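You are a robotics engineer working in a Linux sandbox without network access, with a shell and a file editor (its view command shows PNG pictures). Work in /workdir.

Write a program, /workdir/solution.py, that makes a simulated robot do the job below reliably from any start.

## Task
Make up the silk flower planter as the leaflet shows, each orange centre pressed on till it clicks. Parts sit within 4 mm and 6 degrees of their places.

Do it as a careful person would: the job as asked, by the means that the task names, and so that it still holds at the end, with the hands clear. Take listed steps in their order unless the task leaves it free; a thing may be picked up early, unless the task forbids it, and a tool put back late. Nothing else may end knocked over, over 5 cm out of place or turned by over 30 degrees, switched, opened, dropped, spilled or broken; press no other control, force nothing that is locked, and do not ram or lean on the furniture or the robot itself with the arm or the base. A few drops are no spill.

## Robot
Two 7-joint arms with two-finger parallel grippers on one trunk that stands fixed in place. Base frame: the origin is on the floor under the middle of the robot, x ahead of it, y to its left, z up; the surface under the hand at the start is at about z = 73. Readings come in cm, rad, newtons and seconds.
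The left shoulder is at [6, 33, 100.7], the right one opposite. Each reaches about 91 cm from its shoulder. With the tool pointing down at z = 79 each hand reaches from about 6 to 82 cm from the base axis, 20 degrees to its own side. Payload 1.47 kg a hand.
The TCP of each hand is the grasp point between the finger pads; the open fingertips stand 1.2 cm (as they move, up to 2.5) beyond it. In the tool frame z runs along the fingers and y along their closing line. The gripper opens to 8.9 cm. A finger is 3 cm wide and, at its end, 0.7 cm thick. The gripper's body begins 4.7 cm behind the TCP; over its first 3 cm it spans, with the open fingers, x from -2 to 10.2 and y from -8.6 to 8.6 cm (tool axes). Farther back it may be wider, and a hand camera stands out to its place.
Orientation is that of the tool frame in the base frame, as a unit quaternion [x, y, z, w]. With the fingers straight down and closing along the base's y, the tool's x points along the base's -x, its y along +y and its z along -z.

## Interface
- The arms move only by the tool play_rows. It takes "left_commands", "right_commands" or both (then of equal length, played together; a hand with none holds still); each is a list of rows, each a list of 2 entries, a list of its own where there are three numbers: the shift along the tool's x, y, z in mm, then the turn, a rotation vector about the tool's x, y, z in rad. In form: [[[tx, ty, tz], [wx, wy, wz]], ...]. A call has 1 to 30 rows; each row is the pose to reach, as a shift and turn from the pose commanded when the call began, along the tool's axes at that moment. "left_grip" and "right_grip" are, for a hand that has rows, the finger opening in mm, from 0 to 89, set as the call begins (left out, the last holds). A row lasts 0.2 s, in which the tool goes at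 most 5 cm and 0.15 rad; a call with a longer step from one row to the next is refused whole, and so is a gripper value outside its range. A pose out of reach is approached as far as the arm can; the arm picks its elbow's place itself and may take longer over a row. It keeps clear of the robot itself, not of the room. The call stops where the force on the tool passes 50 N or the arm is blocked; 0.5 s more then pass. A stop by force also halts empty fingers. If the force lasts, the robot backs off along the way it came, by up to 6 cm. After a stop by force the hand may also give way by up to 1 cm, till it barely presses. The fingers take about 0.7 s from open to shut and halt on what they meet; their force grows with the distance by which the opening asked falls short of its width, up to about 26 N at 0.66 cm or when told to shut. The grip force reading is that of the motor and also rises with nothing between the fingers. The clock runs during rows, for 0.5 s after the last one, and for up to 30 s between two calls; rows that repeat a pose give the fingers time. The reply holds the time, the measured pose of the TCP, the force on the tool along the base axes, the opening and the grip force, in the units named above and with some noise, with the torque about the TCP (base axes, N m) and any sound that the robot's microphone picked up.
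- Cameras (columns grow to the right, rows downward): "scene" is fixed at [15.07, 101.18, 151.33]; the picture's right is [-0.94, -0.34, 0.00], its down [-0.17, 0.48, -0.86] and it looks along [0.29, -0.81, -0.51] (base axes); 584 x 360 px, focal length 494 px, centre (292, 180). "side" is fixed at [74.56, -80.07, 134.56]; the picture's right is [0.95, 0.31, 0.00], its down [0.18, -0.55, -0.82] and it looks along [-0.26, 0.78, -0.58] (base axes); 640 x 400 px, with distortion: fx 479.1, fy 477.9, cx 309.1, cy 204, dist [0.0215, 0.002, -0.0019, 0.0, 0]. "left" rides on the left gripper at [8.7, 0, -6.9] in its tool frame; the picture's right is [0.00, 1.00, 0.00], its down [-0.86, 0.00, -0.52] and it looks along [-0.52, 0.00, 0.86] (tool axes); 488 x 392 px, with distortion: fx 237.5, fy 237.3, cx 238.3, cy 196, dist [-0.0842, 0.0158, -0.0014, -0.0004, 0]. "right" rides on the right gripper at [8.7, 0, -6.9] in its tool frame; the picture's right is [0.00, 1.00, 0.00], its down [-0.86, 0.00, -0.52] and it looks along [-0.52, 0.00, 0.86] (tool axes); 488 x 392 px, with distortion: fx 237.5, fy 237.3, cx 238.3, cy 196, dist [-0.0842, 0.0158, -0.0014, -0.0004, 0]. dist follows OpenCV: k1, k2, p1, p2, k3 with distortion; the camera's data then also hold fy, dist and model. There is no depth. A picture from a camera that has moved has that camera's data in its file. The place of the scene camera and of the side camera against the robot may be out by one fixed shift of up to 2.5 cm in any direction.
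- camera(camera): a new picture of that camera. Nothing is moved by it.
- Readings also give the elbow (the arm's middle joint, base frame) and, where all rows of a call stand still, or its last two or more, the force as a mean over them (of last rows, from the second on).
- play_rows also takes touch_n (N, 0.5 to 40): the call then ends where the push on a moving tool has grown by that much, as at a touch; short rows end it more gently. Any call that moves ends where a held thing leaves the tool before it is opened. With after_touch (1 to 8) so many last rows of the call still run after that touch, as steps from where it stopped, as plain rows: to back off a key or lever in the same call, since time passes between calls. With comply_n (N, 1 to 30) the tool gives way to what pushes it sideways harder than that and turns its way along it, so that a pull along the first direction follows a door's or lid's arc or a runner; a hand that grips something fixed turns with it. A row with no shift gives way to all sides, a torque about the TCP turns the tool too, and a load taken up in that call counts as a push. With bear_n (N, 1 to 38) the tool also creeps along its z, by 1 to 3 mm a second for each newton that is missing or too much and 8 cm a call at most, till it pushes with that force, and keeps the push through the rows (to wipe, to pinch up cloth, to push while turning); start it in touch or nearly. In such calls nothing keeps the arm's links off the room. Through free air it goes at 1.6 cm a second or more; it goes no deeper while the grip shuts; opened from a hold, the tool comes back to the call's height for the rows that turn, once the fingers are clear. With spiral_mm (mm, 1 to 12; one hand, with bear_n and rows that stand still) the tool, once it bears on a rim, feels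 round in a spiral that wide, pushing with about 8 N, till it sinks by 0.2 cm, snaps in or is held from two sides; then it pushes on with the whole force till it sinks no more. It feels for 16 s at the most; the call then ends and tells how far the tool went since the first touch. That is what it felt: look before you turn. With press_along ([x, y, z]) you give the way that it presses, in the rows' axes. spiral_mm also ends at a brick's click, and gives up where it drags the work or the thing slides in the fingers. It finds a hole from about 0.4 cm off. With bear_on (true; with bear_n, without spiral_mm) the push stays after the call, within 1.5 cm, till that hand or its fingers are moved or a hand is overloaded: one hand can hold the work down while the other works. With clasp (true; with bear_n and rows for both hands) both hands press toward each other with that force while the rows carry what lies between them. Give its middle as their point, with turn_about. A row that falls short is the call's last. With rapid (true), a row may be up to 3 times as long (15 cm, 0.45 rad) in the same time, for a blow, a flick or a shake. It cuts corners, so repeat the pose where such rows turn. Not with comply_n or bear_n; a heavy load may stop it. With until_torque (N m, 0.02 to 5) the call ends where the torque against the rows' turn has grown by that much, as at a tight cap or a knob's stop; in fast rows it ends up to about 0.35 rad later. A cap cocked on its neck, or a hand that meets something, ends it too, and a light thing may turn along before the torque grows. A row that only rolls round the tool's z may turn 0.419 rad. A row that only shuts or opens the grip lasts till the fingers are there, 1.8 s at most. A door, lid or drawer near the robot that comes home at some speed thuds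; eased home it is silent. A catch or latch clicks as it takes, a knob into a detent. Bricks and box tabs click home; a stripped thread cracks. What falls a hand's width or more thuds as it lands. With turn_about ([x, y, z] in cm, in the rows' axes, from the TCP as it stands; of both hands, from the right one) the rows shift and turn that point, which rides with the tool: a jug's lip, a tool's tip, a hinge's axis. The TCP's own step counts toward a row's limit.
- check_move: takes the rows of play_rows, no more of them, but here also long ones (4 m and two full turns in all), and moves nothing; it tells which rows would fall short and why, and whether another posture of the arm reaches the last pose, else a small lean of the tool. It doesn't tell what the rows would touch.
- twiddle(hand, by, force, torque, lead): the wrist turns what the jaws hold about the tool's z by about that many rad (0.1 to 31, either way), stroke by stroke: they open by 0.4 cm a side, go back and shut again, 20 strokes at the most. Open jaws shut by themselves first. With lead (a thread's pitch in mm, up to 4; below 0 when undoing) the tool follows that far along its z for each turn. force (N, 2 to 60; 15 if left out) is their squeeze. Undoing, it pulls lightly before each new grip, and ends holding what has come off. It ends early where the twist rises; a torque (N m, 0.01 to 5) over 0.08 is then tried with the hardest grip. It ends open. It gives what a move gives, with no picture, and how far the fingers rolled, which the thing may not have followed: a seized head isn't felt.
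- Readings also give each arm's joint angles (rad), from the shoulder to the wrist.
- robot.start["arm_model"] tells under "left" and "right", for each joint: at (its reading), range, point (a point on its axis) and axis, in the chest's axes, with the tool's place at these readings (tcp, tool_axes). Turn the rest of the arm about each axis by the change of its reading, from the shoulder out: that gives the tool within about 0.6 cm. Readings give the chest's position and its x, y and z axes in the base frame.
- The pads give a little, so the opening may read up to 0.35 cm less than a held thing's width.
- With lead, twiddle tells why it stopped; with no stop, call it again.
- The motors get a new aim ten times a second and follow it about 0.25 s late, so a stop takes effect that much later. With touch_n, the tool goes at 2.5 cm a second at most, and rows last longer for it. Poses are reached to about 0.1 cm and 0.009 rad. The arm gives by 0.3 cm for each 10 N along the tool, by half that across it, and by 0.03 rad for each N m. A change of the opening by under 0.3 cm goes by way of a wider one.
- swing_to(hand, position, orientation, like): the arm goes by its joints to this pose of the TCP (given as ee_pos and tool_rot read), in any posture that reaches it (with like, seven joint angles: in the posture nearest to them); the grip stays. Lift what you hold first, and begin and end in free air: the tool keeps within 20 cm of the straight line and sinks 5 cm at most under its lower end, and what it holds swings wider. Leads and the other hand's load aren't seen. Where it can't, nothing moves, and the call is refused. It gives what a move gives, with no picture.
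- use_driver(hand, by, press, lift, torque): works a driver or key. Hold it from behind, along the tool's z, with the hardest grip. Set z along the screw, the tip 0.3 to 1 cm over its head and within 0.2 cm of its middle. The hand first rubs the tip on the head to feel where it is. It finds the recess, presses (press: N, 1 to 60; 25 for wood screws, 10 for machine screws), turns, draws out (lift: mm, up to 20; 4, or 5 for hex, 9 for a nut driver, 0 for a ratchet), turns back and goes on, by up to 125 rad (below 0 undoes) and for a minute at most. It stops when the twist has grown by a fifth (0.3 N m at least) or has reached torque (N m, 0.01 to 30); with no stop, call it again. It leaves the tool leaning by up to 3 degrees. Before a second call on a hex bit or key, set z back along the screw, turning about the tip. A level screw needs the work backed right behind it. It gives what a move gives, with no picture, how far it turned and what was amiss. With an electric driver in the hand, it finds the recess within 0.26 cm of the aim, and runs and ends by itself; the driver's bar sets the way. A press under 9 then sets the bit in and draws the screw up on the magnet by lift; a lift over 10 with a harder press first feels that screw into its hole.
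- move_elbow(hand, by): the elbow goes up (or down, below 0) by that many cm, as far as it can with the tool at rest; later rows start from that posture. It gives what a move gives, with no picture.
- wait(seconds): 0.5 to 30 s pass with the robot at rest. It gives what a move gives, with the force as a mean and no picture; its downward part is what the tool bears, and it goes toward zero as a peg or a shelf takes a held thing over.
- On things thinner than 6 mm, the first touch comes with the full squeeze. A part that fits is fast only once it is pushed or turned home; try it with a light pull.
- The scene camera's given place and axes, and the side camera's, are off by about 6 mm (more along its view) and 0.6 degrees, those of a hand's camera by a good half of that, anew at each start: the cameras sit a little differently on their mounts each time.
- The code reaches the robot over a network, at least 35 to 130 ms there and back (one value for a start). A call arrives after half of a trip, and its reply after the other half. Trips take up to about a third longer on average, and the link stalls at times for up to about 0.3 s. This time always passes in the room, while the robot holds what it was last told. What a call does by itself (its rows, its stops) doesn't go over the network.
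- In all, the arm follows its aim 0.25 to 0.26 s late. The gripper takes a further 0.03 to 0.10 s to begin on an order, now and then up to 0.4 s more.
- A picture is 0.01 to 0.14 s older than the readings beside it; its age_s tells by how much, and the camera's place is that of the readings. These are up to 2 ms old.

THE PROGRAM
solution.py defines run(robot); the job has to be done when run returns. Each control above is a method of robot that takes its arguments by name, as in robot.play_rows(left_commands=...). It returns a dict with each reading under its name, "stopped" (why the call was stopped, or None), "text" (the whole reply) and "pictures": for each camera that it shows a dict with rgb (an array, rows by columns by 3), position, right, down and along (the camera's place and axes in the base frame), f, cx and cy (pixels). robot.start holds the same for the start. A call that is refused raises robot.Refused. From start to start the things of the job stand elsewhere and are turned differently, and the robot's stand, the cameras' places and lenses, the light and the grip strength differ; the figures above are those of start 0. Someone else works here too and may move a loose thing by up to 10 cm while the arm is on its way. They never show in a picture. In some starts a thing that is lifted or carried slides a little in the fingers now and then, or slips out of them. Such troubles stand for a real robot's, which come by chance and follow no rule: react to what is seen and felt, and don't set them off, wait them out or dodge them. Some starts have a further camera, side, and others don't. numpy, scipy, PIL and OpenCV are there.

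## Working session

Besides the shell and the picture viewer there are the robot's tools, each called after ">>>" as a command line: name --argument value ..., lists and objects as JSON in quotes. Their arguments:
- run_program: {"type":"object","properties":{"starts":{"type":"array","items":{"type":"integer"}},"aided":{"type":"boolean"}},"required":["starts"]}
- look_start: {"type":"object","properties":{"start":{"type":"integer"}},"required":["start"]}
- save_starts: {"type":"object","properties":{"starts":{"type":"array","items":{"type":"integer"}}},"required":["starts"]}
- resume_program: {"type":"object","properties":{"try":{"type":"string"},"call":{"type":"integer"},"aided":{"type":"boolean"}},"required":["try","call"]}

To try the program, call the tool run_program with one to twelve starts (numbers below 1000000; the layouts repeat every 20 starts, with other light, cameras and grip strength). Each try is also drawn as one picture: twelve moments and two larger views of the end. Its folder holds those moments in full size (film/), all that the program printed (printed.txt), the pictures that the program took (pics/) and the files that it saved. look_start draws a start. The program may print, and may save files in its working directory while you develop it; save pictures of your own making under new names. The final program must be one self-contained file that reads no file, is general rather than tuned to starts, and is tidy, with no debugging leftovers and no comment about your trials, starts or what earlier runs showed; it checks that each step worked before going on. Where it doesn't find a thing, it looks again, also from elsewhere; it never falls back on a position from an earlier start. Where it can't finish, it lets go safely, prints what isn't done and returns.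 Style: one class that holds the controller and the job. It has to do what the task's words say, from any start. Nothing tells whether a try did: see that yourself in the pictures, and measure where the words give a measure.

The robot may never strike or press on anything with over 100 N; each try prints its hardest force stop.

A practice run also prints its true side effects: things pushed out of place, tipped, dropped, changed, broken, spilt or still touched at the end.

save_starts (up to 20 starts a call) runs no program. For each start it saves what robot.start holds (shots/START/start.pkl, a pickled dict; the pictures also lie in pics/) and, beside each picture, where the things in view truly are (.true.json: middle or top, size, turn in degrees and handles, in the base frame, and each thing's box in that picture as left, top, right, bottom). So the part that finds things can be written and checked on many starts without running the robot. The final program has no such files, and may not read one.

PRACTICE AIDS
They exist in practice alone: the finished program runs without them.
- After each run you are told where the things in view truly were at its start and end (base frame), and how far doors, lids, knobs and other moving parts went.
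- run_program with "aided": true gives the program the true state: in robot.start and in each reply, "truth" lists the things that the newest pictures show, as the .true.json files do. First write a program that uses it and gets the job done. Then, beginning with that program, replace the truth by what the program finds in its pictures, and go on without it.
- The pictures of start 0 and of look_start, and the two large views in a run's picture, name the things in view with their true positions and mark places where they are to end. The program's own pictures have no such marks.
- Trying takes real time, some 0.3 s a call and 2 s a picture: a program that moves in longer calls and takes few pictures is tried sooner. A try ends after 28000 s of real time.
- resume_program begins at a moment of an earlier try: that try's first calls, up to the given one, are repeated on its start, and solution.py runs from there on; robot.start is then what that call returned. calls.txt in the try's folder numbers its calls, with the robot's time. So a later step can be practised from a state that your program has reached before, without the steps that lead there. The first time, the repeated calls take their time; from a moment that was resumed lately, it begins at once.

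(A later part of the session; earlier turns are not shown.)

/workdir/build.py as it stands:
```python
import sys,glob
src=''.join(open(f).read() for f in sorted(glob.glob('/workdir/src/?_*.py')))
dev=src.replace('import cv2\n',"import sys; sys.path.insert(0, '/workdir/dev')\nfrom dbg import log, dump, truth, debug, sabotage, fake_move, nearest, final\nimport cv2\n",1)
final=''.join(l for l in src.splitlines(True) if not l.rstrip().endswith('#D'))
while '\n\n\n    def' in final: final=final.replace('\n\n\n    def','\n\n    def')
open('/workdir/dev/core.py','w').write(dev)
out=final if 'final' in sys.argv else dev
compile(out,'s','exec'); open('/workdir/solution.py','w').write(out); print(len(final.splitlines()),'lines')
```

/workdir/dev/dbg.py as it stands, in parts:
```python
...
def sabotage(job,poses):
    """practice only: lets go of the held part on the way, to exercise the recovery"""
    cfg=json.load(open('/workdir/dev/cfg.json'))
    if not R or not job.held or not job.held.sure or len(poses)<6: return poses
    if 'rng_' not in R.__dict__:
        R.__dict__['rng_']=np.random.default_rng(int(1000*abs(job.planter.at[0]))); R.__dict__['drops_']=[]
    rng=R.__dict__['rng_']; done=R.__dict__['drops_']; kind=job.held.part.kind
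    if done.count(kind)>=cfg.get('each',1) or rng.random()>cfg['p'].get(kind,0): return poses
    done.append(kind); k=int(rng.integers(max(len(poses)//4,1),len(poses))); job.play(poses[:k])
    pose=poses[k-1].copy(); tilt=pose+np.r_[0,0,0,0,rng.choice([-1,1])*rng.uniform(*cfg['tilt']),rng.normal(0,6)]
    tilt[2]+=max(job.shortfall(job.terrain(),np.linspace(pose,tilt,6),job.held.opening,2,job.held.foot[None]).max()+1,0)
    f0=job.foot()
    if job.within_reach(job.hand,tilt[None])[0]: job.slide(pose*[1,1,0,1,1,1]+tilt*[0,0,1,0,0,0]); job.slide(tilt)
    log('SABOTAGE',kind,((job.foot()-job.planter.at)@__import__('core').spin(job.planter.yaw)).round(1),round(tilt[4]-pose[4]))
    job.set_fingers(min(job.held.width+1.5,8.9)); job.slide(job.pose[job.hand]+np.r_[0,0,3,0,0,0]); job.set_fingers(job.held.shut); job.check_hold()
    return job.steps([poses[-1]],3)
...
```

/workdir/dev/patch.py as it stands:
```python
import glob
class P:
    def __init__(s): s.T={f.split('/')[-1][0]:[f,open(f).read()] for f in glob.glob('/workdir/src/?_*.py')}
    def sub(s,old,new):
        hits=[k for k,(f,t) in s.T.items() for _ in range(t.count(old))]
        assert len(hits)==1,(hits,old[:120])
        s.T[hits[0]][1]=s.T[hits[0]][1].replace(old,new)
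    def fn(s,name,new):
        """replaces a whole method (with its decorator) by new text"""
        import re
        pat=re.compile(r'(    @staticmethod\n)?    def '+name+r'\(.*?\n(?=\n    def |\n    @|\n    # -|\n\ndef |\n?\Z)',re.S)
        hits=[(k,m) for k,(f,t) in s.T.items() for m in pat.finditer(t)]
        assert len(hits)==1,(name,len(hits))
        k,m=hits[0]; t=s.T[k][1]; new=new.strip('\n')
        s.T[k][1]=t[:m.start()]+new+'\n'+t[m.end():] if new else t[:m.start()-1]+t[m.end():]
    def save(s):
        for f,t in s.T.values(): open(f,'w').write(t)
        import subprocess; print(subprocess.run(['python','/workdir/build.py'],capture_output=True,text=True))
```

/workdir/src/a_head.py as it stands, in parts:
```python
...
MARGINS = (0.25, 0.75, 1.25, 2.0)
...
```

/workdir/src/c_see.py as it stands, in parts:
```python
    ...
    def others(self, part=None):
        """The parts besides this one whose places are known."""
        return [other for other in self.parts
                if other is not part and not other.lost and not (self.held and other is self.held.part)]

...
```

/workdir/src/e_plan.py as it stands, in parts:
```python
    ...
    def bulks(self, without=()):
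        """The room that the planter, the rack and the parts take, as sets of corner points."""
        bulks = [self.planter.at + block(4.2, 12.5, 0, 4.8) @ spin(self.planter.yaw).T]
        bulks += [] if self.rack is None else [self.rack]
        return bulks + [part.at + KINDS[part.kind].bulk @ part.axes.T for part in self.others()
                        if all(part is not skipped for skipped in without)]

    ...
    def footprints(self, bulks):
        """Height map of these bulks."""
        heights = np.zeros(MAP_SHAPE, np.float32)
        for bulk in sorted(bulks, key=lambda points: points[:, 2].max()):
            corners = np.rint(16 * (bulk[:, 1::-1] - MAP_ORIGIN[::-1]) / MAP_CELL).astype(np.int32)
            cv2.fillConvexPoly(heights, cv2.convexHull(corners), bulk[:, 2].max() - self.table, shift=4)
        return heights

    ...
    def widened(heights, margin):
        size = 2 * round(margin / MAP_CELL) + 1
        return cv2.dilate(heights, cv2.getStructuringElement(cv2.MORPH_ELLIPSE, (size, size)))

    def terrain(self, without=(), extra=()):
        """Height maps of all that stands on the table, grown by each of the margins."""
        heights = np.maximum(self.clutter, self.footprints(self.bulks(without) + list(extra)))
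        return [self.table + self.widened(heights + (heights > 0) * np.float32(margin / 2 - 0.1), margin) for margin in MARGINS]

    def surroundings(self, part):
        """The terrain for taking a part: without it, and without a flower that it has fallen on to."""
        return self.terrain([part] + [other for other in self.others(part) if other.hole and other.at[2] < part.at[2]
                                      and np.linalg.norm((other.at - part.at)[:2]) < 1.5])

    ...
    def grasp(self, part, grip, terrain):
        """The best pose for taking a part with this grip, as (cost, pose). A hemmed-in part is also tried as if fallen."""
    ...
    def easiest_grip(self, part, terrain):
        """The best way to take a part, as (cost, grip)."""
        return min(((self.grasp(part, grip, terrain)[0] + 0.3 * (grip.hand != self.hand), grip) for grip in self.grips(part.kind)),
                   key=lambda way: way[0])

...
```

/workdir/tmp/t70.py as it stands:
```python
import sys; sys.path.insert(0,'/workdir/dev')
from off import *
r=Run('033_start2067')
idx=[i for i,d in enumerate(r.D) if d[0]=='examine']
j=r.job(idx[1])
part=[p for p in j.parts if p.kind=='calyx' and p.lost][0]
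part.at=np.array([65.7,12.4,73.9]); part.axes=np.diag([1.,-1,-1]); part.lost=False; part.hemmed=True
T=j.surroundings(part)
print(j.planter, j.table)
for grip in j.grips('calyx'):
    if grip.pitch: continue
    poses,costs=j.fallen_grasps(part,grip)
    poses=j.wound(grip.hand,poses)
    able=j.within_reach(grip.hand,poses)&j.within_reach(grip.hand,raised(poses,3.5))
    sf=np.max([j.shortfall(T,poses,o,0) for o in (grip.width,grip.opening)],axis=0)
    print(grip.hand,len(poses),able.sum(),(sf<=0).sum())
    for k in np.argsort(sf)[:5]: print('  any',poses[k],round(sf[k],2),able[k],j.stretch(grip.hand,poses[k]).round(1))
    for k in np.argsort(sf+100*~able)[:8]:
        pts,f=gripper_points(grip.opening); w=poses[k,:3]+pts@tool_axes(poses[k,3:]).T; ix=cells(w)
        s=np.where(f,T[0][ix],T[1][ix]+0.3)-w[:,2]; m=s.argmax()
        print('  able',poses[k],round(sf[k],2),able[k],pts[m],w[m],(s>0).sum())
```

```bash
cd /workdir && grep -n "hemmed" src/*.py | cut -c1-190 && python - <<'E'
import sys; sys.path.insert(0,'/workdir/dev')
from patch import P
p=P()
p.sub("hole=None, lost=False, hemmed=False, moves=0, doubts=0)","hole=None, lost=False, hemmed=0, moves=0, doubts=0)")
p.sub("hole, False, 0\n","hole, 0, 0\n")
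p.sub("hole=None, hemmed=False, at=","hole=None, hemmed=0, at=")
p.sub("loose[0].hemmed = True","loose[0].hemmed += 1")
p.sub("FALLEN_PITCHES = (0, 15, -15,","FALLEN_PITCHES = (0, 7, -7, 15, -15,")
p.sub('''    def terrain(self, without=(), extra=()):
        """Height maps of all that stands on the table, grown by each of the margins."""
        heights = np.maximum(self.clutter, self.footprints(self.bulks(without) + list(extra)))
        return [self.table + self.widened(heights + (heights > 0) * np.float32(margin / 2 - 0.1), margin) for margin in MARGINS]
''','''    def terrain(self, without=(), extra=(), margins=MARGINS):
        """Height maps of all that stands on the table, grown by each of the margins."""
        heights = np.maximum(self.clutter, self.footprints(self.bulks(without) + list(extra)))
        return [self.table + self.widened(heights + (heights > 0) * np.float32(margin / 2 - 0.1), margin) for margin in margins]
''')
p.sub('''        """The terrain for taking a part: without it, and without a flower that it has fallen on to."""
        return self.terrain([part] + [other for other in self.others(part) if other.hole and other.at[2] < part.at[2]
                                      and np.linalg.norm((other.at - part.at)[:2]) < 1.5])
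''','''        """The terrain for taking a part: without it or a flower that it has fallen on to, and as a last resort with slim margins."""
        under = [other for other in self.others(part)
                 if other.hole and other.at[2] < part.at[2] and np.linalg.norm((other.at - part.at)[:2]) < 1.5]
        return self.terrain([part] + under, margins=SLIM_MARGINS if part.hemmed > 1 else MARGINS)
''')
p.sub("MARGINS = (0.25, 0.75, 1.25, 2.0)\n","MARGINS = (0.25, 0.75, 1.25, 2.0)\nSLIM_MARGINS = (0.0, 0.25, 0.5, 1.0)\n")
p.sub("for height in (0.5, 1.5, 3.0)], axis=0) > 2.5","for height in np.r_[0.5, 1.5:8:1.5]], axis=0) > 2.5")
p.save()
E
python dev/lint.py; sed -i 's/part.hemmed=True/part.hemmed=2/' tmp/t70.py; cat >> tmp/t70.py <<'E'
for h in (1,2):
    part.hemmed=h; c,g=j.easiest_grip(part,j.surroundings(part)); print(h,c,g.hand,j.grasp(part,g,j.surroundings(part)))
E
python tmp/t70.py | grep -v "  able\|  any"
```

```text
src/d_survey.py:115:                          hole=None, lost=False, hemmed=False, moves=0, doubts=0)
src/e_plan.py:128:        """The best pose for taking a part with this grip, as (cost, pose). A hemmed-in part is also tried as if fallen."""
src/e_plan.py:132:        if not grip.pitch and (part.hemmed or not choices):
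src/e_plan.py:179:        """A plan for a fallen or hemmed-in part: a pick goes straight to its hole, and any other is stood in the open first."""
src/e_plan.py:181:            if part.hemmed or not self.standing(part):
src/e_plan.py:222:        loose[0].hemmed = True
src/g_hand.py:125:        part.axes, part.hole, part.hemmed, part.doubts = spin(self.pose[self.hand][3] + held.turn), hole, False, 0
src/g_hand.py:165:                there = Record(kind=part.kind, hole=None, hemmed=False, at=pose[:3] + axes @ held.foot if lying else spots[index],
CompletedProcess(args=['python', '/workdir/build.py'], returncode=0, stdout='1646 lines\n', stderr='')
undefined self. set() unused methods set()
undefined names set() unused set()
long lines []
namespace(at=array([66.68, -2.01, 73.01]), yaw=np.float64(-179.63734663887405)) 73.01226148173726
left 408 335 1
right 408 64 1
1 inf left (np.float64(inf), array([64.45, 12.31, 75.84,  0.  ,  0.  ,  0.  ]))
2 14.204840854201302 left (np.float64(14.204840854201302), array([ 65.79,  13.59,  75.87,  90.  , -56.  ,   0.  ]))
```

```bash
cd /workdir && python - <<'E'
s=open('dev/dbg.py').read()
s=s.replace("k=int(rng.integers(max(len(poses)//4,1),len(poses)));","k=int(rng.integers(max(len(poses)//4,1),len(poses))); k=min(int(rng.integers(5,9)),len(poses)-1) if cfg.get('early') else k;")
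open('dev/dbg.py','w').write(s)
E
echo '{"p":{"calyx":0.6,"small":0.25,"large":0.25,"leaf":0.3,"centre":0.2,"stem":0.1,"bow":0.15},"each":1,"tilt":[10,55],"move":0,"early":1}' > dev/cfg.json; python build.py
```

```text
1646 lines
```

>>> run_program --starts '[2067,2143,2199,2214,2101,2009,2053,2124,2228,2086]' --aided true

```text
start 2067: the program ran to its end; ended at 438 s after 287 calls; force stops 0; side effects: none; picture: runs/034_start2067/film.png
truly, at the start (base frame, cm): flower planter middle [66.7, -2.0, 75.4], turned 90.0 degrees; flower stem middle [59.6, 26.5, 80.0], turned -91.0 degrees; leaf pair middle [41.3, 35.9, 73.7], turned 34.0 degrees; flower calyx middle [57.2, 14.4, 73.5], turned -42.0 degrees; large pink petal cup middle [59.4, -22.0, 74.0], turned 127.0 degrees; small pink petal cup middle [46.0, -26.8, 74.0], turned 79.0 degrees; flower stem middle [63.4, 26.5, 80.0], turned -91.0 degrees; leaf pair middle [63.3, 35.9, 73.7], turned 19.0 degrees; flower calyx middle [49.9, 5.5, 73.5], turned 88.0 degrees; large yellow petal cup middle [52.0, -7.4, 74.0], turned -23.0 degrees; small yellow petal cup middle [41.4, 3.2, 74.0], turned -132.0 degrees; flower stem middle [67.2, 26.4, 80.0], turned -91.0 degrees; leaf pair middle [75.7, 32.1, 73.7], turned -51.0 degrees; flower calyx middle [51.3, 33.3, 73.5], turned 8.0 degrees; large purple petal cup middle [71.5, -24.6, 74.0], turned 63.0 degrees; small purple petal cup middle [41.2, -10.4, 74.0], turned -151.0 degrees
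truly, at the end (base frame, cm): flower planter middle [66.7, -2.0, 75.4], turned 90.0 degrees; flower stem middle [66.0, -10.8, 81.0], turned -112.0 degrees; leaf pair middle [41.3, 35.9, 73.7], turned 34.0 degrees; flower calyx middle [59.7, 16.2, 73.5], turned -122.0 degrees; large pink petal cup middle [59.4, -22.0, 74.0], turned 127.0 degrees; small pink petal cup middle [46.0, -26.8, 74.0], turned 79.0 degrees; flower stem middle [63.5, 13.3, 73.8], turned -56.0 degrees; leaf pair middle [63.3, 35.9, 73.7], turned 19.0 degrees; flower calyx middle [49.9, 5.5, 73.5], turned 88.0 degrees; large yellow petal cup middle [52.0, -7.4, 74.0], turned -23.0 degrees; small yellow petal cup middle [41.4, 3.2, 74.0], turned -132.0 degrees; flower stem middle [65.9, -2.0, 81.0], turned -100.0 degrees; leaf pair middle [75.7, 32.1, 73.7], turned -51.0 degrees; flower calyx middle [51.3, 33.3, 73.5], turned 8.0 degrees; large purple petal cup middle [71.5, -24.6, 74.0], turned 63.0 degrees; small purple petal cup middle [41.2, -10.4, 74.0], turned -151.0 degrees
Stopped because the green stem could not be taken to its place. Steps not done: stem, leaf, calyx, large, small, centre.

start 2143: the program ran to its end; ended at 683 s after 443 calls; force stops 0; side effects: none; picture: runs/034_start2143/film.png
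truly, at the start (base frame, cm): flower planter middle [55.2, 9.6, 75.4], turned -88.0 degrees; flower stem middle [46.4, 30.9, 80.0], turned -97.0 degrees; leaf pair middle [48.4, 40.1, 73.7], turned -114.0 degrees; flower calyx middle [40.1, 20.7, 73.5], turned 124.0 degrees; large pink petal cup middle [45.3, -19.7, 74.0], turned -45.0 degrees; small pink petal cup middle [33.7, 7.8, 74.0], turned 5.0 degrees; flower stem middle [50.1, 30.5, 80.0], turned -97.0 degrees; leaf pair middle [37.6, 40.7, 73.7], turned 59.0 degrees; flower calyx middle [46.2, 3.7, 73.5], turned -154.0 degrees; large yellow petal cup middle [37.1, -1.0, 74.0], turned -47.0 degrees; small yellow petal cup middle [39.9, 8.6, 74.0], turned 79.0 degrees; flower stem middle [53.9, 30.0, 80.0], turned -97.0 degrees; leaf pair middle [41.7, 15.0, 73.7], turned -180.0 degrees; flower calyx middle [64.0, 12.8, 73.5], turned -126.0 degrees; large purple petal cup middle [55.7, -18.4, 74.0], turned -161.0 degrees; small purple petal cup middle [33.5, -15.0, 74.0], turned -157.0 degrees
truly, at the end (base frame, cm): flower planter middle [55.2, 9.6, 75.4], turned -88.0 degrees; flower stem middle [55.6, 18.5, 81.0], turned -87.0 degrees; leaf pair middle [48.4, 40.1, 73.7], turned -114.0 degrees; flower calyx middle [40.1, 20.7, 73.5], turned 124.0 degrees; large pink petal cup middle [45.3, -19.7, 74.0], turned -45.0 degrees; small pink petal cup middle [33.7, 7.8, 74.0], turned 5.0 degrees; flower stem middle [56.0, 9.6, 81.0], turned -87.0 degrees; leaf pair middle [37.6, 40.7, 73.7], turned 59.0 degrees; flower calyx middle [46.2, 3.7, 73.5], turned -154.0 degrees; large yellow petal cup middle [37.1, -1.0, 74.0], turned -47.0 degrees; small yellow petal cup middle [39.9, 8.6, 74.0], turned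 79.0 degrees; flower stem middle [56.4, 0.9, 81.0], turned -97.0 degrees; leaf pair middle [38.4, 13.0, 73.7], turned 156.0 degrees; flower calyx middle [40.5, -10.9, 73.5], turned -122.0 degrees; large purple petal cup middle [55.7, -18.4, 74.0], turned -161.0 degrees; small purple petal cup middle [33.5, -15.0, 74.0], turned -157.0 degrees
Stopped because the green leaf could not be gripped. Steps not done: leaf, calyx, large, small, centre.

start 2199: the program ran to its end; ended at 1524 s after 908 calls; force stops 0; side effects: none; picture: runs/034_start2199/film.png
truly, at the start (base frame, cm): flower planter middle [59.5, 2.3, 75.4], turned -90.0 degrees; flower stem middle [57.4, 19.0, 80.0], turned -90.0 degrees; leaf pair middle [74.5, 29.7, 73.7], turned -133.0 degrees; flower calyx middle [68.7, 12.5, 73.5], turned -13.0 degrees; large pink petal cup middle [55.4, -19.9, 74.0], turned -96.0 degrees; small pink petal cup middle [50.0, -6.1, 74.0], turned 81.0 degrees; flower stem middle [61.2, 19.0, 80.0], turned -90.0 degrees; leaf pair middle [42.1, 32.8, 73.7], turned -16.0 degrees; flower calyx middle [35.6, 18.7, 73.5], turned -33.0 degrees; large yellow petal cup middle [44.9, -19.4, 74.0], turned -107.0 degrees; small yellow petal cup middle [49.1, 0.9, 74.0], turned 113.0 degrees; flower stem middle [65.0, 19.0, 80.0], turned -90.0 degrees; leaf pair middle [67.1, 29.0, 73.7], turned -80.0 degrees; flower calyx middle [46.5, 25.0, 73.5], turned -24.0 degrees; large purple petal cup middle [41.3, -9.5, 74.0], turned 82.0 degrees; small purple petal cup middle [72.2, -31.8, 74.0], turned 52.0 degrees
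truly, at the end (base frame, cm): flower planter middle [59.5, 2.3, 75.4], turned -90.0 degrees; flower stem middle [60.2, 2.3, 81.0], turned -122.0 degrees; leaf pair middle [60.2, 11.1, 80.8], turned 90.0 degrees; flower calyx middle [60.2, 11.1, 84.6], turned -46.0 degrees; large pink petal cup middle [60.2, 11.1, 86.1], turned -65.0 degrees; small pink petal cup middle [60.2, 11.1, 86.9], turned 88.0 degrees; flower stem middle [60.2, 11.1, 81.0], turned -91.0 degrees; leaf pair middle [60.2, 2.4, 80.8], turned -90.0 degrees; flower calyx middle [60.2, 2.3, 84.6], turned -34.0 degrees; large yellow petal cup middle [60.2, 2.3, 86.1], turned -97.0 degrees; small yellow petal cup middle [60.2, 2.3, 86.9], turned 113.0 degrees; flower stem middle [60.3, -6.5, 81.0], turned -92.0 degrees; leaf pair middle [60.3, -6.5, 80.8], turned -90.0 degrees; flower calyx middle [60.4, -6.5, 84.6], turned -52.0 degrees; large purple petal cup middle [60.4, -6.5, 86.1], turned 113.0 degrees; small purple petal cup middle [60.4, -6.5, 86.9], turned 86.0 degrees
The planter is made up.

start 2214: the program ran to its end; ended at 1237 s after 796 calls; force stops 0; side effects: none; picture: runs/034_start2214/film.png
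truly, at the start (base frame, cm): flower planter middle [54.3, -2.3, 75.4], turned 98.0 degrees; flower stem middle [46.0, 18.9, 80.0], turned -101.0 degrees; leaf pair middle [31.0, 26.7, 73.7], turned 94.0 degrees; flower calyx middle [30.0, 17.5, 73.5], turned -61.0 degrees; large pink petal cup middle [28.7, -28.9, 74.0], turned -66.0 degrees; small pink petal cup middle [48.0, -26.3, 74.0], turned 143.0 degrees; flower stem middle [49.8, 18.2, 80.0], turned -101.0 degrees; leaf pair middle [51.3, 29.1, 73.7], turned -78.0 degrees; flower calyx middle [29.1, -0.4, 73.5], turned 16.0 degrees; large yellow petal cup middle [26.2, -9.3, 74.0], turned -152.0 degrees; small yellow petal cup middle [36.8, -18.2, 74.0], turned -33.0 degrees; flower stem middle [53.5, 17.5, 80.0], turned -101.0 degrees; leaf pair middle [40.1, 31.2, 73.7], turned 20.0 degrees; flower calyx middle [33.0, 11.2, 73.5], turned 14.0 degrees; large purple petal cup middle [38.5, -5.7, 74.0], turned 103.0 degrees; small purple petal cup middle [59.1, -33.0, 74.0], turned -50.0 degrees
truly, at the end (base frame, cm): flower planter middle [54.3, -2.3, 75.4], turned 98.0 degrees; flower stem middle [53.5, -2.5, 81.0], turned -99.0 degrees; leaf pair middle [53.5, -2.4, 80.8], turned -82.0 degrees; flower calyx middle [52.4, 6.3, 84.6], turned -60.0 degrees; large pink petal cup middle [54.7, -11.2, 86.1], turned -66.0 degrees; small pink petal cup middle [54.6, -11.2, 86.9], turned 139.0 degrees; flower stem middle [54.7, -11.2, 81.0], turned -100.0 degrees; leaf pair middle [52.4, 6.2, 80.8], turned -81.0 degrees; flower calyx middle [53.6, -2.5, 84.6], turned 15.0 degrees; large yellow petal cup middle [53.5, -2.5, 86.1], turned 162.0 degrees; small yellow petal cup middle [53.5, -2.5, 86.9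], turned -35.0 degrees; flower stem middle [52.4, 6.3, 81.0], turned -100.0 degrees; leaf pair middle [54.7, -11.2, 80.8], turned -81.0 degrees; flower calyx middle [54.7, -11.2, 84.6], turned 14.0 degrees; large purple petal cup middle [52.4, 6.2, 86.1], turned 82.0 degrees; small purple petal cup middle [52.4, 6.3, 86.9], turned -45.0 degrees
The planter is made up.

start 2101: the program ran to its end; ended at 1273 s after 755 calls; force stops 0; side effects: none; picture: runs/034_start2101/film.png
truly, at the start (base frame, cm): flower planter middle [68.0, -5.0, 75.4], turned -96.0 degrees; flower stem middle [67.4, 14.7, 80.0], turned -100.0 degrees; leaf pair middle [79.4, 23.3, 73.7], turned 166.0 degrees; flower calyx middle [55.7, -8.3, 73.5], turned 115.0 degrees; large pink petal cup middle [68.1, -26.9, 74.0], turned -98.0 degrees; small pink petal cup middle [77.0, -23.3, 74.0], turned -162.0 degrees; flower stem middle [71.2, 14.0, 80.0], turned -100.0 degrees; leaf pair middle [67.0, 24.1, 73.7], turned -142.0 degrees; flower calyx middle [46.8, -19.8, 73.5], turned 118.0 degrees; large yellow petal cup middle [60.0, -33.4, 74.0], turned -88.0 degrees; small yellow petal cup middle [56.9, -18.3, 74.0], turned 21.0 degrees; flower stem middle [74.9, 13.4, 80.0], turned -100.0 degrees; leaf pair middle [49.5, 23.3, 73.7], turned -122.0 degrees; flower calyx middle [57.3, 27.7, 73.5], turned -129.0 degrees; large purple petal cup middle [81.1, -38.1, 74.0], turned 12.0 degrees; small purple petal cup middle [47.4, -30.9, 74.0], turned 65.0 degrees
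truly, at the end (base frame, cm): flower planter middle [68.0, -5.0, 75.4], turned -96.0 degrees; flower stem middle [67.9, -13.8, 81.0], turned -130.0 degrees; leaf pair middle [67.9, -13.9, 80.8], turned -107.0 degrees; flower calyx middle [68.8, -5.0, 84.6], turned 144.0 degrees; large pink petal cup middle [69.8, 3.7, 86.1], turned 162.0 degrees; small pink petal cup middle [69.8, 3.7, 86.9], turned -145.0 degrees; flower stem middle [68.8, -5.1, 81.0], turned 36.0 degrees; leaf pair middle [68.8, -5.0, 80.8], turned -90.0 degrees; flower calyx middle [67.9, -13.9, 84.7], turned 111.0 degrees; large yellow petal cup middle [68.8, -5.0, 86.1], turned -98.0 degrees; small yellow petal cup middle [66.8, -9.8, 81.4], turned 34.0 degrees; flower stem middle [69.7, 3.7, 81.0], turned -120.0 degrees; leaf pair middle [69.7, 3.6, 80.8], turned -97.0 degrees; flower calyx middle [69.8, 3.7, 84.6], turned -180.0 degrees; large purple petal cup middle [67.9, -13.9, 86.2], turned 15.0 degrees; small purple petal cup middle [67.9, -13.9, 87.0], turned 65.0 degrees
Stopped because the yellow small could not be taken to its place. Steps not done: small, centre.

start 2009: the program ran to its end; ended at 1613 s after 996 calls; force stops 0; side effects: none; picture: runs/034_start2009/film.png
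truly, at the start (base frame, cm): flower planter middle [59.3, -1.0, 75.4], turned -90.0 degrees; flower stem middle [47.4, 19.1, 80.0], turned -63.0 degrees; leaf pair middle [48.6, 2.7, 73.7], turned -31.0 degrees; flower calyx middle [52.2, 29.8, 73.5], turned 138.0 degrees; large pink petal cup middle [72.8, -28.8, 74.0], turned -180.0 degrees; small pink petal cup middle [65.2, -30.5, 74.0], turned 125.0 degrees; flower stem middle [50.8, 20.9, 80.0], turned -63.0 degrees; leaf pair middle [81.4, 25.2, 73.7], turned 8.0 degrees; flower calyx middle [60.7, 17.9, 73.5], turned -48.0 degrees; large yellow petal cup middle [47.9, -13.2, 74.0], turned -148.0 degrees; small yellow petal cup middle [52.1, -22.5, 74.0], turned 123.0 degrees; flower stem middle [54.1, 22.6, 80.0], turned -63.0 degrees; leaf pair middle [60.4, 31.4, 73.7], turned 10.0 degrees; flower calyx middle [35.4, 18.7, 73.5], turned -170.0 degrees; large purple petal cup middle [66.1, -18.7, 74.0], turned -97.0 degrees; small purple petal cup middle [42.5, -23.5, 74.0], turned -98.0 degrees
truly, at the end (base frame, cm): flower planter middle [59.3, -1.0, 75.4], turned -90.0 degrees; flower stem middle [60.1, 7.8, 81.0], turned -92.0 degrees; leaf pair middle [60.1, -1.0, 80.8], turned -88.0 degrees; flower calyx middle [60.1, -1.0, 84.6], turned 79.0 degrees; large pink petal cup middle [60.1, 7.8, 86.1], turned 110.0 degrees; small pink petal cup middle [60.1, 7.8, 86.9], turned 129.0 degrees; flower stem middle [60.1, -1.0, 81.0], turned -63.0 degrees; leaf pair middle [60.1, 7.8, 80.8], turned 90.0 degrees; flower calyx middle [60.2, -9.8, 84.6], turned -41.0 degrees; large yellow petal cup middle [60.1, -1.0, 86.1], turned 115.0 degrees; small yellow petal cup middle [60.1, -1.0, 86.9], turned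 124.0 degrees; flower stem middle [60.1, -9.8, 81.0], turned -64.0 degrees; leaf pair middle [60.2, -9.8, 80.8], turned -92.0 degrees; flower calyx middle [60.2, 7.7, 84.6], turned -170.0 degrees; large purple petal cup middle [60.1, -9.8, 86.1], turned -97.0 degrees; small purple petal cup middle [60.1, -9.8, 86.9], turned -97.0 degrees
The planter is made up.

start 2053: the program ran to its end; ended at 928 s after 567 calls; force stops 0; side effects: none; picture: runs/034_start2053/film.png
truly, at the start (base frame, cm): flower planter middle [53.1, 7.1, 75.4], turned -100.0 degrees; flower stem middle [47.4, 24.0, 80.0], turned -90.0 degrees; leaf pair middle [42.9, 32.5, 73.7], turned -101.0 degrees; flower calyx middle [24.9, 12.4, 73.5], turned -147.0 degrees; large pink petal cup middle [32.1, -7.2, 74.0], turned -76.0 degrees; small pink petal cup middle [35.5, 1.6, 74.0], turned -152.0 degrees; flower stem middle [51.2, 24.0, 80.0], turned -90.0 degrees; leaf pair middle [54.0, 31.4, 73.7], turned 175.0 degrees; flower calyx middle [34.0, 21.0, 73.5], turned -47.0 degrees; large yellow petal cup middle [40.9, 16.8, 74.0], turned -1.0 degrees; small yellow petal cup middle [26.1, 0.9, 74.0], turned -80.0 degrees; flower stem middle [55.0, 24.0, 80.0], turned -90.0 degrees; leaf pair middle [70.5, 29.9, 73.7], turned 139.0 degrees; flower calyx middle [32.5, 34.3, 73.5], turned 65.0 degrees; large purple petal cup middle [54.4, -12.9, 74.0], turned 69.0 degrees; small purple petal cup middle [28.1, -21.5, 74.0], turned 102.0 degrees
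truly, at the end (base frame, cm): flower planter middle [53.1, 7.1, 75.4], turned -100.0 degrees; flower stem middle [53.9, 6.9, 81.0], turned -82.0 degrees; leaf pair middle [53.9, 6.9, 80.8], turned -99.0 degrees; flower calyx middle [52.4, -1.7, 84.6], turned -87.0 degrees; large pink petal cup middle [55.5, 15.6, 86.1], turned -23.0 degrees; small pink petal cup middle [55.4, 15.6, 86.9], turned -149.0 degrees; flower stem middle [52.3, -1.7, 81.0], turned -90.0 degrees; leaf pair middle [52.3, -1.8, 80.8], turned 79.0 degrees; flower calyx middle [54.0, 6.9, 84.6], turned -26.0 degrees; large yellow petal cup middle [53.9, 6.9, 86.1], turned -20.0 degrees; small yellow petal cup middle [53.9, 6.9, 86.9], turned -83.0 degrees; flower stem middle [55.4, 15.6, 81.0], turned -81.0 degrees; leaf pair middle [55.4, 15.6, 80.8], turned 80.0 degrees; flower calyx middle [55.4, 15.5, 84.6], turned 25.0 degrees; large purple petal cup middle [52.4, -1.7, 86.1], turned 49.0 degrees; small purple petal cup middle [52.3, -1.7, 86.9], turned 98.0 degrees
The planter is made up.

start 2124: the program ran to its end; ended at 935 s after 610 calls; force stops 0; side effects: none; picture: runs/034_start2124/film.png
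truly, at the start (base frame, cm): flower planter middle [67.8, 2.5, 75.4], turned -91.0 degrees; flower stem middle [62.4, 19.0, 80.0], turned -90.0 degrees; leaf pair middle [61.7, 28.9, 73.7], turned -111.0 degrees; flower calyx middle [55.2, 26.8, 73.5], turned 85.0 degrees; large pink petal cup middle [44.8, -29.5, 74.0], turned -113.0 degrees; small pink petal cup middle [53.0, -4.6, 74.0], turned 38.0 degrees; flower stem middle [66.2, 19.0, 80.0], turned -90.0 degrees; leaf pair middle [79.7, 29.8, 73.7], turned 121.0 degrees; flower calyx middle [48.8, 32.7, 73.5], turned 33.0 degrees; large yellow petal cup middle [43.2, -1.3, 74.0], turned -48.0 degrees; small yellow petal cup middle [53.6, -31.0, 74.0], turned 11.0 degrees; flower stem middle [70.0, 19.0, 80.0], turned -90.0 degrees; leaf pair middle [70.7, 29.3, 73.7], turned -80.0 degrees; flower calyx middle [53.0, 13.8, 73.5], turned -158.0 degrees; large purple petal cup middle [57.8, -21.5, 74.0], turned 179.0 degrees; small purple petal cup middle [57.1, -14.1, 74.0], turned -48.0 degrees
truly, at the end (base frame, cm): flower planter middle [67.8, 2.5, 75.4], turned -91.0 degrees; flower stem middle [68.4, -6.4, 81.0], turned -100.0 degrees; leaf pair middle [68.8, 11.2, 80.8], turned -91.0 degrees; flower calyx middle [68.4, -6.4, 84.6], turned 5.0 degrees; large pink petal cup middle [68.7, 11.3, 86.1], turned -84.0 degrees; small pink petal cup middle [68.8, 11.2, 86.9], turned 42.0 degrees; flower stem middle [68.6, 2.4, 81.0], turned -84.0 degrees; leaf pair middle [68.4, -6.4, 80.8], turned 89.0 degrees; flower calyx middle [68.8, 11.2, 84.6], turned -28.0 degrees; large yellow petal cup middle [68.6, 2.4, 86.1], turned -48.0 degrees; small yellow petal cup middle [68.6, 2.5, 86.9], turned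 74.0 degrees; flower stem middle [68.8, 11.2, 81.0], turned -73.0 degrees; leaf pair middle [68.7, 2.5, 80.8], turned -91.0 degrees; flower calyx middle [68.6, 2.4, 84.6], turned -24.0 degrees; large purple petal cup middle [68.4, -6.3, 86.1], turned 169.0 degrees; small purple petal cup middle [68.4, -6.4, 86.9], turned -47.0 degrees
The planter is made up.

start 2228: the program ran to its end; ended at 1316 s after 829 calls; force stops 0; side effects: none; picture: runs/034_start2228/film.png
truly, at the start (base frame, cm): flower planter middle [65.1, -10.0, 75.4], turned -92.0 degrees; flower stem middle [63.5, 8.6, 80.0], turned -97.0 degrees; leaf pair middle [75.5, 19.7, 73.7], turned 170.0 degrees; flower calyx middle [39.4, -17.6, 73.5], turned -145.0 degrees; large pink petal cup middle [72.3, -39.7, 74.0], turned -1.0 degrees; small pink petal cup middle [45.0, -37.3, 74.0], turned -97.0 degrees; flower stem middle [67.2, 8.1, 80.0], turned -97.0 degrees; leaf pair middle [46.3, 22.6, 73.7], turned -16.0 degrees; flower calyx middle [42.0, -7.9, 73.5], turned 137.0 degrees; large yellow petal cup middle [62.5, -29.9, 74.0], turned -66.0 degrees; small yellow petal cup middle [52.6, -17.2, 74.0], turned 25.0 degrees; flower stem middle [71.0, 7.6, 80.0], turned -97.0 degrees; leaf pair middle [51.9, -3.9, 73.7], turned 123.0 degrees; flower calyx middle [44.3, 0.3, 73.5], turned 61.0 degrees; large purple petal cup middle [72.1, -30.2, 74.0], turned 132.0 degrees; small purple petal cup middle [50.2, -29.7, 74.0], turned -6.0 degrees
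truly, at the end (base frame, cm): flower planter middle [65.1, -10.0, 75.4], turned -92.0 degrees; flower stem middle [64.7, -20.7, 78.7], turned 179.0 degrees; leaf pair middle [66.2, -1.2, 80.8], turned 89.0 degrees; flower calyx middle [65.9, -10.1, 84.6], turned -17.0 degrees; large pink petal cup middle [66.1, -1.3, 86.1], turned 8.0 degrees; small pink petal cup middle [66.2, -1.3, 86.9], turned -43.0 degrees; flower stem middle [65.9, -10.0, 81.0], turned -110.0 degrees; leaf pair middle [64.7, -20.1, 78.8], turned -178.0 degrees; flower calyx middle [66.1, -1.3, 84.6], turned 139.0 degrees; large yellow petal cup middle [65.9, -10.1, 86.1], turned -35.0 degrees; small yellow petal cup middle [65.8, -10.1, 86.9], turned 25.0 degrees; flower stem middle [66.2, -1.3, 81.0], turned -87.0 degrees; leaf pair middle [65.9, -10.0, 80.8], turned 87.0 degrees; flower calyx middle [64.6, -17.1, 79.4], turned 157.0 degrees; large purple petal cup middle [65.1, -20.2, 80.9], turned -146.0 degrees; small purple petal cup middle [65.1, -20.4, 82.0], turned -10.0 degrees
Stopped because the orange centre was not found. Steps not done: centre.

start 2086: the program ran to its end; ended at 895 s after 558 calls; force stops 0; side effects: none; picture: runs/034_start2086/film.png
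truly, at the start (base frame, cm): flower planter middle [54.3, 4.0, 75.4], turned -90.0 degrees; flower stem middle [51.0, 23.5, 80.0], turned -72.0 degrees; leaf pair middle [40.8, 11.4, 73.7], turned -179.0 degrees; flower calyx middle [40.3, 31.1, 73.5], turned 168.0 degrees; large pink petal cup middle [41.5, -2.2, 74.0], turned 160.0 degrees; small pink petal cup middle [62.9, -15.2, 74.0], turned 11.0 degrees; flower stem middle [54.6, 24.7, 80.0], turned -72.0 degrees; leaf pair middle [64.7, 25.5, 73.7], turned -89.0 degrees; flower calyx middle [32.7, 37.5, 73.5], turned 18.0 degrees; large yellow petal cup middle [51.9, -22.3, 74.0], turned 172.0 degrees; small yellow petal cup middle [34.0, 22.5, 74.0], turned -36.0 degrees; flower stem middle [58.2, 25.9, 80.0], turned -72.0 degrees; leaf pair middle [55.4, 35.1, 73.7], turned -18.0 degrees; flower calyx middle [41.4, 6.2, 73.5], turned 60.0 degrees; large purple petal cup middle [63.5, -4.4, 74.0], turned 0.0 degrees; small purple petal cup middle [30.8, 4.0, 74.0], turned -31.0 degrees
truly, at the end (base frame, cm): flower planter middle [54.3, 4.0, 75.4], turned -90.0 degrees; flower stem middle [55.1, 4.0, 81.0], turned -45.0 degrees; leaf pair middle [55.1, -4.9, 80.8], turned -90.0 degrees; flower calyx middle [40.3, 31.1, 73.5], turned 168.0 degrees; large pink petal cup middle [41.5, -2.2, 74.0], turned 160.0 degrees; small pink petal cup middle [62.9, -15.2, 74.0], turned 11.0 degrees; flower stem middle [55.1, -4.8, 81.0], turned -72.0 degrees; leaf pair middle [46.5, 27.2, 73.7], turned -134.0 degrees; flower calyx middle [32.7, 37.5, 73.5], turned 18.0 degrees; large yellow petal cup middle [51.9, -22.3, 74.0], turned 172.0 degrees; small yellow petal cup middle [34.0, 22.5, 74.0], turned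 -36.0 degrees; flower stem middle [55.2, 12.8, 81.0], turned -72.0 degrees; leaf pair middle [55.1, 4.0, 80.8], turned -89.0 degrees; flower calyx middle [41.4, 6.2, 73.5], turned 60.0 degrees; large purple petal cup middle [32.9, -9.1, 74.0], turned -9.0 degrees; small purple petal cup middle [30.8, 4.0, 74.0], turned -31.0 degrees
Stopped because the green leaf could not be gripped. Steps not done: leaf, calyx, large, small, centre.
```

```bash
cd /workdir && grep -c SABOTAGE runs/034*/log.txt | tr '\n' ' '; for s in 2143 2086; do echo; echo == $s; awk '/SABOTAGE leaf/{f=1} f' runs/034_start$s/log.txt | grep -v "^  #\|WAYS\|BLOB\|probe\|TRUE \[\|setting\|slip \|inspect" | sed 's/np.float[0-9]*//g; s/  */ /g' | cut -c1-130 | tail -42; done
```

```text
runs/034_start2009/log.txt:4 runs/034_start2053/log.txt:2 runs/034_start2067/log.txt:1 runs/034_start2086/log.txt:2 runs/034_start2101/log.txt:4 runs/034_start2124/log.txt:2 runs/034_start2143/log.txt:1 runs/034_start2199/log.txt:4 runs/034_start2214/log.txt:4 runs/034_start2228/log.txt:3 
== 2143
 FOUND leaf [46.6 9.5 74.2] tilt 180 None 0.81 TRUE ([0.0, -0.0], 0.0, 'yaw', (-40.2), 'tilt', 180)
PLAN leaf [] [46.6 9.5 74.2] left 0 0
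 grasp [46.7 9.5 76.1 36.9 25. 0. ] 18.0
 last look 1.0 0.0
 set down [ 33.5 19.1 77. 80. -67. 0. ] part pitch -155 rise 0
 FOUND leaf [38.4 13. 74.2] tilt 180 None 0.76 TRUE ([0.0, -0.0], 0.0, 'yaw', (70.8), 'tilt', 180)
PLAN leaf [] [38.4 13. 74.2] left 0 90
 grasp [38.6 13.6 75.2 73.9 25. 0. ] 14.1
 last look 1.0 0.0
 BAD GRASP True 7.23
MISHAP the green leaf could not be gripped
 FOUND leaf [38.4 13. 74.2] tilt 180 None 0.73 TRUE ([0.0, 0.0], 0.0, 'yaw', (63.8), 'tilt', 180)
PLAN leaf [] [38.4 13. 74.2] left 0 90
 grasp [38.6 13.6 75.2 81.6 25. 0. ] 16.2
 last look 1.0 0.0
 BAD GRASP True 7.21
MISHAP the green leaf could not be gripped
 FOUND leaf [38.4 13. 74.2] tilt 180 None 0.74 TRUE ([0.0, 0.0], 0.0, 'yaw', (63.8), 'tilt', 180)
PLAN leaf [] [38.4 13. 74.2] left 0 90
 grasp [38.6 13.6 75.2 81.9 25. 0. ] 16.2
 last look 1.0 0.0
 BAD GRASP True 7.22
MISHAP the green leaf could not be gripped
 FOUND leaf [38.4 13. 74.2] tilt 180 None 0.74 TRUE ([0.0, 0.0], 0.0, 'yaw', (63.8), 'tilt', 180)
PLAN leaf [] [38.4 13. 74.2] left 0 90
 grasp [38.6 13.6 75.2 81.6 25. 0. ] 16.2
 last look 1.0 0.0
 BAD GRASP True 7.18
MISHAP the green leaf could not be gripped
 FOUND leaf [38.4 13. 74.2] tilt 180 None 0.74 TRUE ([0.0, 0.0], 0.0, 'yaw', (63.8), 'tilt', 180)
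PLAN leaf [] [38.4 13. 74.2] left 0 90
 grasp [38.6 13.5 75.2 81.7 25. 0. ] 16.2
 last look 1.0 0.0
 BAD GRASP True 7.21
MISHAP the green leaf could not be gripped
 FOUND leaf [38.4 13. 74.2] tilt 180 None 0.74 TRUE ([0.0, 0.0], 0.0, 'yaw', (63.8), 'tilt', 180)
PLAN leaf [] [38.4 13. 74.2] left 0 90
 grasp [38.6 13.5 75.2 81.6 25. 0. ] 16.2
 last look 1.0 0.0
 BAD GRASP True 7.22
MISHAP the green leaf could not be gripped
FINAL 3 parts; 

== 2086
SABOTAGE leaf [-7.5 11. 12.6] 44
MISHAP the green leaf slipped out of the fingers
 FOUND leaf [46.3 27. 74.2] tilt 180 None 0.74 TRUE ([0.0, 0.0], 0.0, 'yaw', (-48.0), 'tilt', 180)
PLAN leaf [] [46.3 27. 74.2] left 0 90
 grasp [ 46.2 27.3 75.2 116.8 -56. 0. ] 16.2
 last look 0.89 0.0
 BAD GRASP True 7.19
MISHAP the green leaf could not be gripped
 FOUND leaf [46.4 27. 74.2] tilt 180 None 0.74 TRUE ([-0.1, 0.1], 0.0, 'yaw', (-46.0), 'tilt', 180)
PLAN leaf [] [46.4 27. 74.2] left 0 90
 grasp [ 46.5 27.1 75.2 118.2 -45. 0. ] 16.5
 last look 0.91 0.0
 BAD GRASP True 7.21
MISHAP the green leaf could not be gripped
 FOUND leaf [46.4 27. 74.2] tilt 180 None 0.74 TRUE None
PLAN leaf [] [46.4 27. 74.2] left 0 90
 grasp [ 46.5 27.1 75.2 118.4 -45. 0. ] 16.5
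 last look 0.89 0.0
 BAD GRASP True 7.22
MISHAP the green leaf could not be gripped
 FOUND leaf [46.4 27. 74.2] tilt 180 None 0.74 TRUE ([-0.0, 0.1], 0.0, 'yaw', (-45.0), 'tilt', 180)
PLAN leaf [] [46.4 27. 74.2] left 0 90
 grasp [ 46.5 27.1 75.2 119. -45. 0. ] 16.5
 last look 0.88 0.0
 BAD GRASP True 7.2
MISHAP the green leaf could not be gripped
 FOUND leaf [46.5 27.1 74.2] tilt 180 None 0.73 TRUE ([-0.1, 0.0], 0.0, 'yaw', (-44.0), 'tilt', 180)
PLAN leaf [] [46.5 27.1 74.2] left 0 90
 grasp [ 46.5 27.1 75.2 119.9 -45. 0. ] 16.5
 last look 0.92 0.0
 BAD GRASP True 7.2
MISHAP the green leaf could not be gripped
 FOUND leaf [46.5 27.1 74.2] tilt 180 None 0.73 TRUE ([-0.1, 0.0], 0.0, 'yaw', (-44.0), 'tilt', 180)
PLAN leaf [] [46.5 27.1 74.2] left 0 90
 grasp [ 46.6 27.1 75.2 119.5 -45. 0. ] 16.5
 last look 0.91 0.0
 BAD GRASP True 7.19
MISHAP the green leaf could not be gripped
FINAL 5 parts; yel leaf yaw1, pur leaf yaw0
```

```bash
cd /workdir && python - <<'E'
import glob,re
for f in sorted(glob.glob('runs/*/log.txt')):
    L=open(f).read().splitlines(); last=None
    for i,l in enumerate(L):
        m=re.match(r'\s+FOUND (\w+) \[.*?\] tilt (\d+)',l)
        if not m or int(m.group(2))<20: continue
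        kind=m.group(1)
        if kind not in('leaf',) and not (f[5:8]>='033' and kind in('calyx','small','large','centre','bow','stem')): continue
        out=[]
        for l2 in L[i+1:i+200]:
            if 'FOUND' in l2: out.append('-> '+re.search(r'tilt \d+',l2).group(0)); break
            if 'BAD GRASP' in l2 or 'MISHAP' in l2 or 'grasp' in l2 or 'set down' in l2: out.append(re.sub(' +',' ',l2.strip())[:62])
            if l2.startswith('PLAN'): out.append(' '.join(l2.split()[-3:]))
        s=(f[5:18],kind,m.group(2),' | '.join(out[:3]+out[3:][-1:]))
        if s[3]!=last and 'could not be taken' not in s[3][:60]: print(*s)
        last=s[3]
E
```

```text
016_start487/ leaf 71 left 0 90 | grasp [ 46.5 12. 75.6 39.4 -15. 0. ] 9.5 | MISHAP the green leaf slipped out of the fingers | -> tilt 0
021_start842/ leaf 73 left 24 0 | MISHAP there is no room for the fingers at the large | right -24 0 | -> tilt 6
021_start886/ leaf 180 right 0 90 | grasp [ 43.9 23.5 75.4 -24.2 35. 0. ] 15.6 | BAD GRASP True 0.0 | -> tilt 180
021_start886/ leaf 180 left 0 0 | grasp [ 40.8 24.9 76.2 230.5 -45. 0. ] 14.0 | set down [38.1 14. 78.2 20. 46. 0. ] part pitch 135 rise 0 | -> tilt 0
033_start2030 large 161 right 0 0 | grasp [ 51.6 -25.2 76.1 -173.7 15. 0. ] 11.1 | set down [ 39.6 5.6 76.2 -150. -67. 0. ] part pitch -146 rise  | -> tilt 0
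033_start2067 calyx 180 right 0 0 | grasp [ 49.8 5.5 75.6 -50. 0. 0. ] 0.2 | left 16 0 | -> tilt 180
033_start2101 calyx 25 left 24 0 | grasp [57.3 27.6 76. 50. 24. 0. ] 3.2 | MISHAP the green calyx could not be taken to its place | -> tilt 29
033_start2143 small 92 left 0 0 | grasp [39.9 8.6 76.3 20. 0. 0. ] 0.0 | MISHAP the purple small could not be taken to its place | -> tilt 91
033_start2178 small 82 right 0 0 | grasp [ 39.1 -3.9 76.4 -20. 0. 0. ] 0.0 | MISHAP the purple small could not be taken to its place | -> tilt 45
033_start2178 small 45 right 0 0 | grasp [ 66.2 -17.7 90. -29.9 0. 0. ] 2.2 | set down [ 47. -7. 75.9 -60. -45.5 0. ] part pitch -45 rise 0 | -> tilt 0
033_start2199 large 70 left 0 0 | grasp [56.2 9.1 81.2 2.6 15. 0. ] 8.5 | set down [ 40.8 0.5 77.1 90. -54.4 0. ] part pitch -54 rise 0 | -> tilt 0
033_start2214 calyx 68 right 0 0 | grasp [38.6 -5.8 75.4 20. 0. 0. ] 1.3 | set down [ 39. 4.4 75.6 -20. -0. 0. ] part pitch 0 rise 0 | -> tilt 59
033_start2214 calyx 59 right 0 0 | MISHAP the purple large is not where it was | -> tilt 0
033_start2214 calyx 70 left 0 0 | grasp [30.1 17.3 75.6 20. 0. 0. ] 0.0 | left 0 0 | -> tilt 70
034_start2009 bow 85 right 0 90 | grasp [ 48.4 -7.4 75.7 -122.3 -56. 0. ] 8.6 | right 8 0 | -> tilt 0
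034_start2009 leaf 72 left 0 90 | grasp [68.8 26.1 74.8 71.1 -7. 0. ] 6.7 | MISHAP the green leaf is not where it was | -> tilt 72
034_start2009 leaf 72 left 0 90 | grasp [ 67.4 17.4 76. 107.3 -45. 0. ] 14.7 | BAD GRASP True 7.15 | -> tilt 72
034_start2009 leaf 72 left 0 90 | grasp [ 67.4 17. 75.6 104.8 -45. 0. ] 13.7 | BAD GRASP True 7.14 | -> tilt 72
034_start2009 leaf 72 left 0 90 | grasp [ 67. 17.2 75.8 103. -45. 0. ] 14.3 | BAD GRASP True 7.14 | -> tilt 72
034_start2009 leaf 72 left -24 0 | grasp [ 60.8 17.9 76. 20. -24. 0. ] 6.5 | set down [ 43.7 -1.5 76.1 20. -24. 0. ] part pitch -24 rise 0 | -> tilt 0
034_start2009 large 180 right 0 0 | grasp [ 49.2 -7.8 75.8 -15.3 35. 0. ] 9.5 | set down [ 44.6 -5. 75.8 -100. -67. 0. ] part pitch -145 rise  | -> tilt 0
034_start2067 stem 90 left 8 0 | grasp [66.9 26. 83.9 20. 8. 0. ] 0.6 | MISHAP the green stem could not be taken to its place | -> tilt 90
034_start2086 stem 64 left 0 0 | grasp [61.3 14.1 79. 5.7 0. 0. ] 5.8 | left -8 0 | grasp [36.2 13.4 75.6 89.6 0. 0. ] 0.5
034_start2086 leaf 180 left 0 90 | grasp [ 46.2 27.3 75.2 116.8 -56. 0. ] 16.2 | BAD GRASP True 7.19 | -> tilt 180
034_start2086 leaf 180 left 0 90 | grasp [ 46.5 27.1 75.2 118.2 -45. 0. ] 16.5 | BAD GRASP True 7.21 | -> tilt 180
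034_start2086 leaf 180 left 0 90 | grasp [ 46.5 27.1 75.2 118.4 -45. 0. ] 16.5 | BAD GRASP True 7.22 | -> tilt 180
034_start2086 leaf 180 left 0 90 | grasp [ 46.5 27.1 75.2 119. -45. 0. ] 16.5 | BAD GRASP True 7.2 | -> tilt 180
034_start2086 leaf 180 left 0 90 | grasp [ 46.5 27.1 75.2 119.9 -45. 0. ] 16.5 | BAD GRASP True 7.2 | -> tilt 180
034_start2086 leaf 180 left 0 90 | grasp [ 46.6 27.1 75.2 119.5 -45. 0. ] 16.5 | BAD GRASP True 7.19 | MISHAP the green leaf could not be gripped
034_start2101 stem 134 left 0 0 | grasp [ 59.8 -0.9 77.1 -10. 25. 0. ] 14.9 | set down [ 48.3 10.9 75.9 20. -19.4 0. ] part pitch -109 rise  | -> tilt 91
034_start2101 stem 91 left 0 0 | grasp [48.8 11.2 76. 20.2 35. 0. ] 4.6 | left 8 0 | -> tilt 0
034_start2143 leaf 180 left 0 0 | grasp [46.7 9.5 76.1 36.9 25. 0. ] 18.0 | set down [ 33.5 19.1 77. 80. -67. 0. ] part pitch -155 rise 0 | -> tilt 180
034_start2143 leaf 180 left 0 90 | grasp [38.6 13.6 75.2 73.9 25. 0. ] 14.1 | BAD GRASP True 7.23 | -> tilt 180
034_start2143 leaf 180 left 0 90 | grasp [38.6 13.6 75.2 81.6 25. 0. ] 16.2 | BAD GRASP True 7.21 | -> tilt 180
034_start2143 leaf 180 left 0 90 | grasp [38.6 13.6 75.2 81.9 25. 0. ] 16.2 | BAD GRASP True 7.22 | -> tilt 180
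034_start2143 leaf 180 left 0 90 | grasp [38.6 13.6 75.2 81.6 25. 0. ] 16.2 | BAD GRASP True 7.18 | -> tilt 180
034_start2143 leaf 180 left 0 90 | grasp [38.6 13.5 75.2 81.7 25. 0. ] 16.2 | BAD GRASP True 7.21 | -> tilt 180
034_start2143 leaf 180 left 0 90 | grasp [38.6 13.5 75.2 81.6 25. 0. ] 16.2 | BAD GRASP True 7.22 | MISHAP the green leaf could not be gripped
034_start2199 stem 63 left 0 0 | grasp [ 65.4 10.9 79.4 -10.8 25. 0. ] 6.5 | left 8 0 | -> tilt 0
034_start2199 leaf 158 left 0 0 | grasp [ 68. 14.5 77. 327.5 0. 0. ] 19.5 | set down [ 46.7 11.5 77. 90. -67. 0. ] part pitch -158 rise 0 | -> tilt 0
034_start2199 large 70 left 0 0 | grasp [ 53.9 -12. 76.8 54.3 25. 0. ] 3.2 | set down [ 40.9 0.9 76.9 70. -45. 0. ] part pitch -45 rise 1.5 | -> tilt 0
034_start2214 bow 57 right 0 0 | grasp [ 51. 4. 82.6 -76.6 0. 0. ] 1.8 | right 8 0 | MISHAP the green leaf slipped out of the fingers
034_start2214 leaf 43 left 0 0 | grasp [ 53. 13.7 76.9 103.2 -45. 0. ] 5.9 | set down [39.1 4.5 75.8 20. -2.3 0. ] part pitch -2 rise 0 | -> tilt 0
034_start2228 large 59 right 0 0 | grasp [ 65.7 -26.5 76. -104.9 -35. 0. ] 6.8 | set down [ 47. -3.3 76.4 -20. 23.6 0. ] part pitch 24 rise 0 | -> tilt 0
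```

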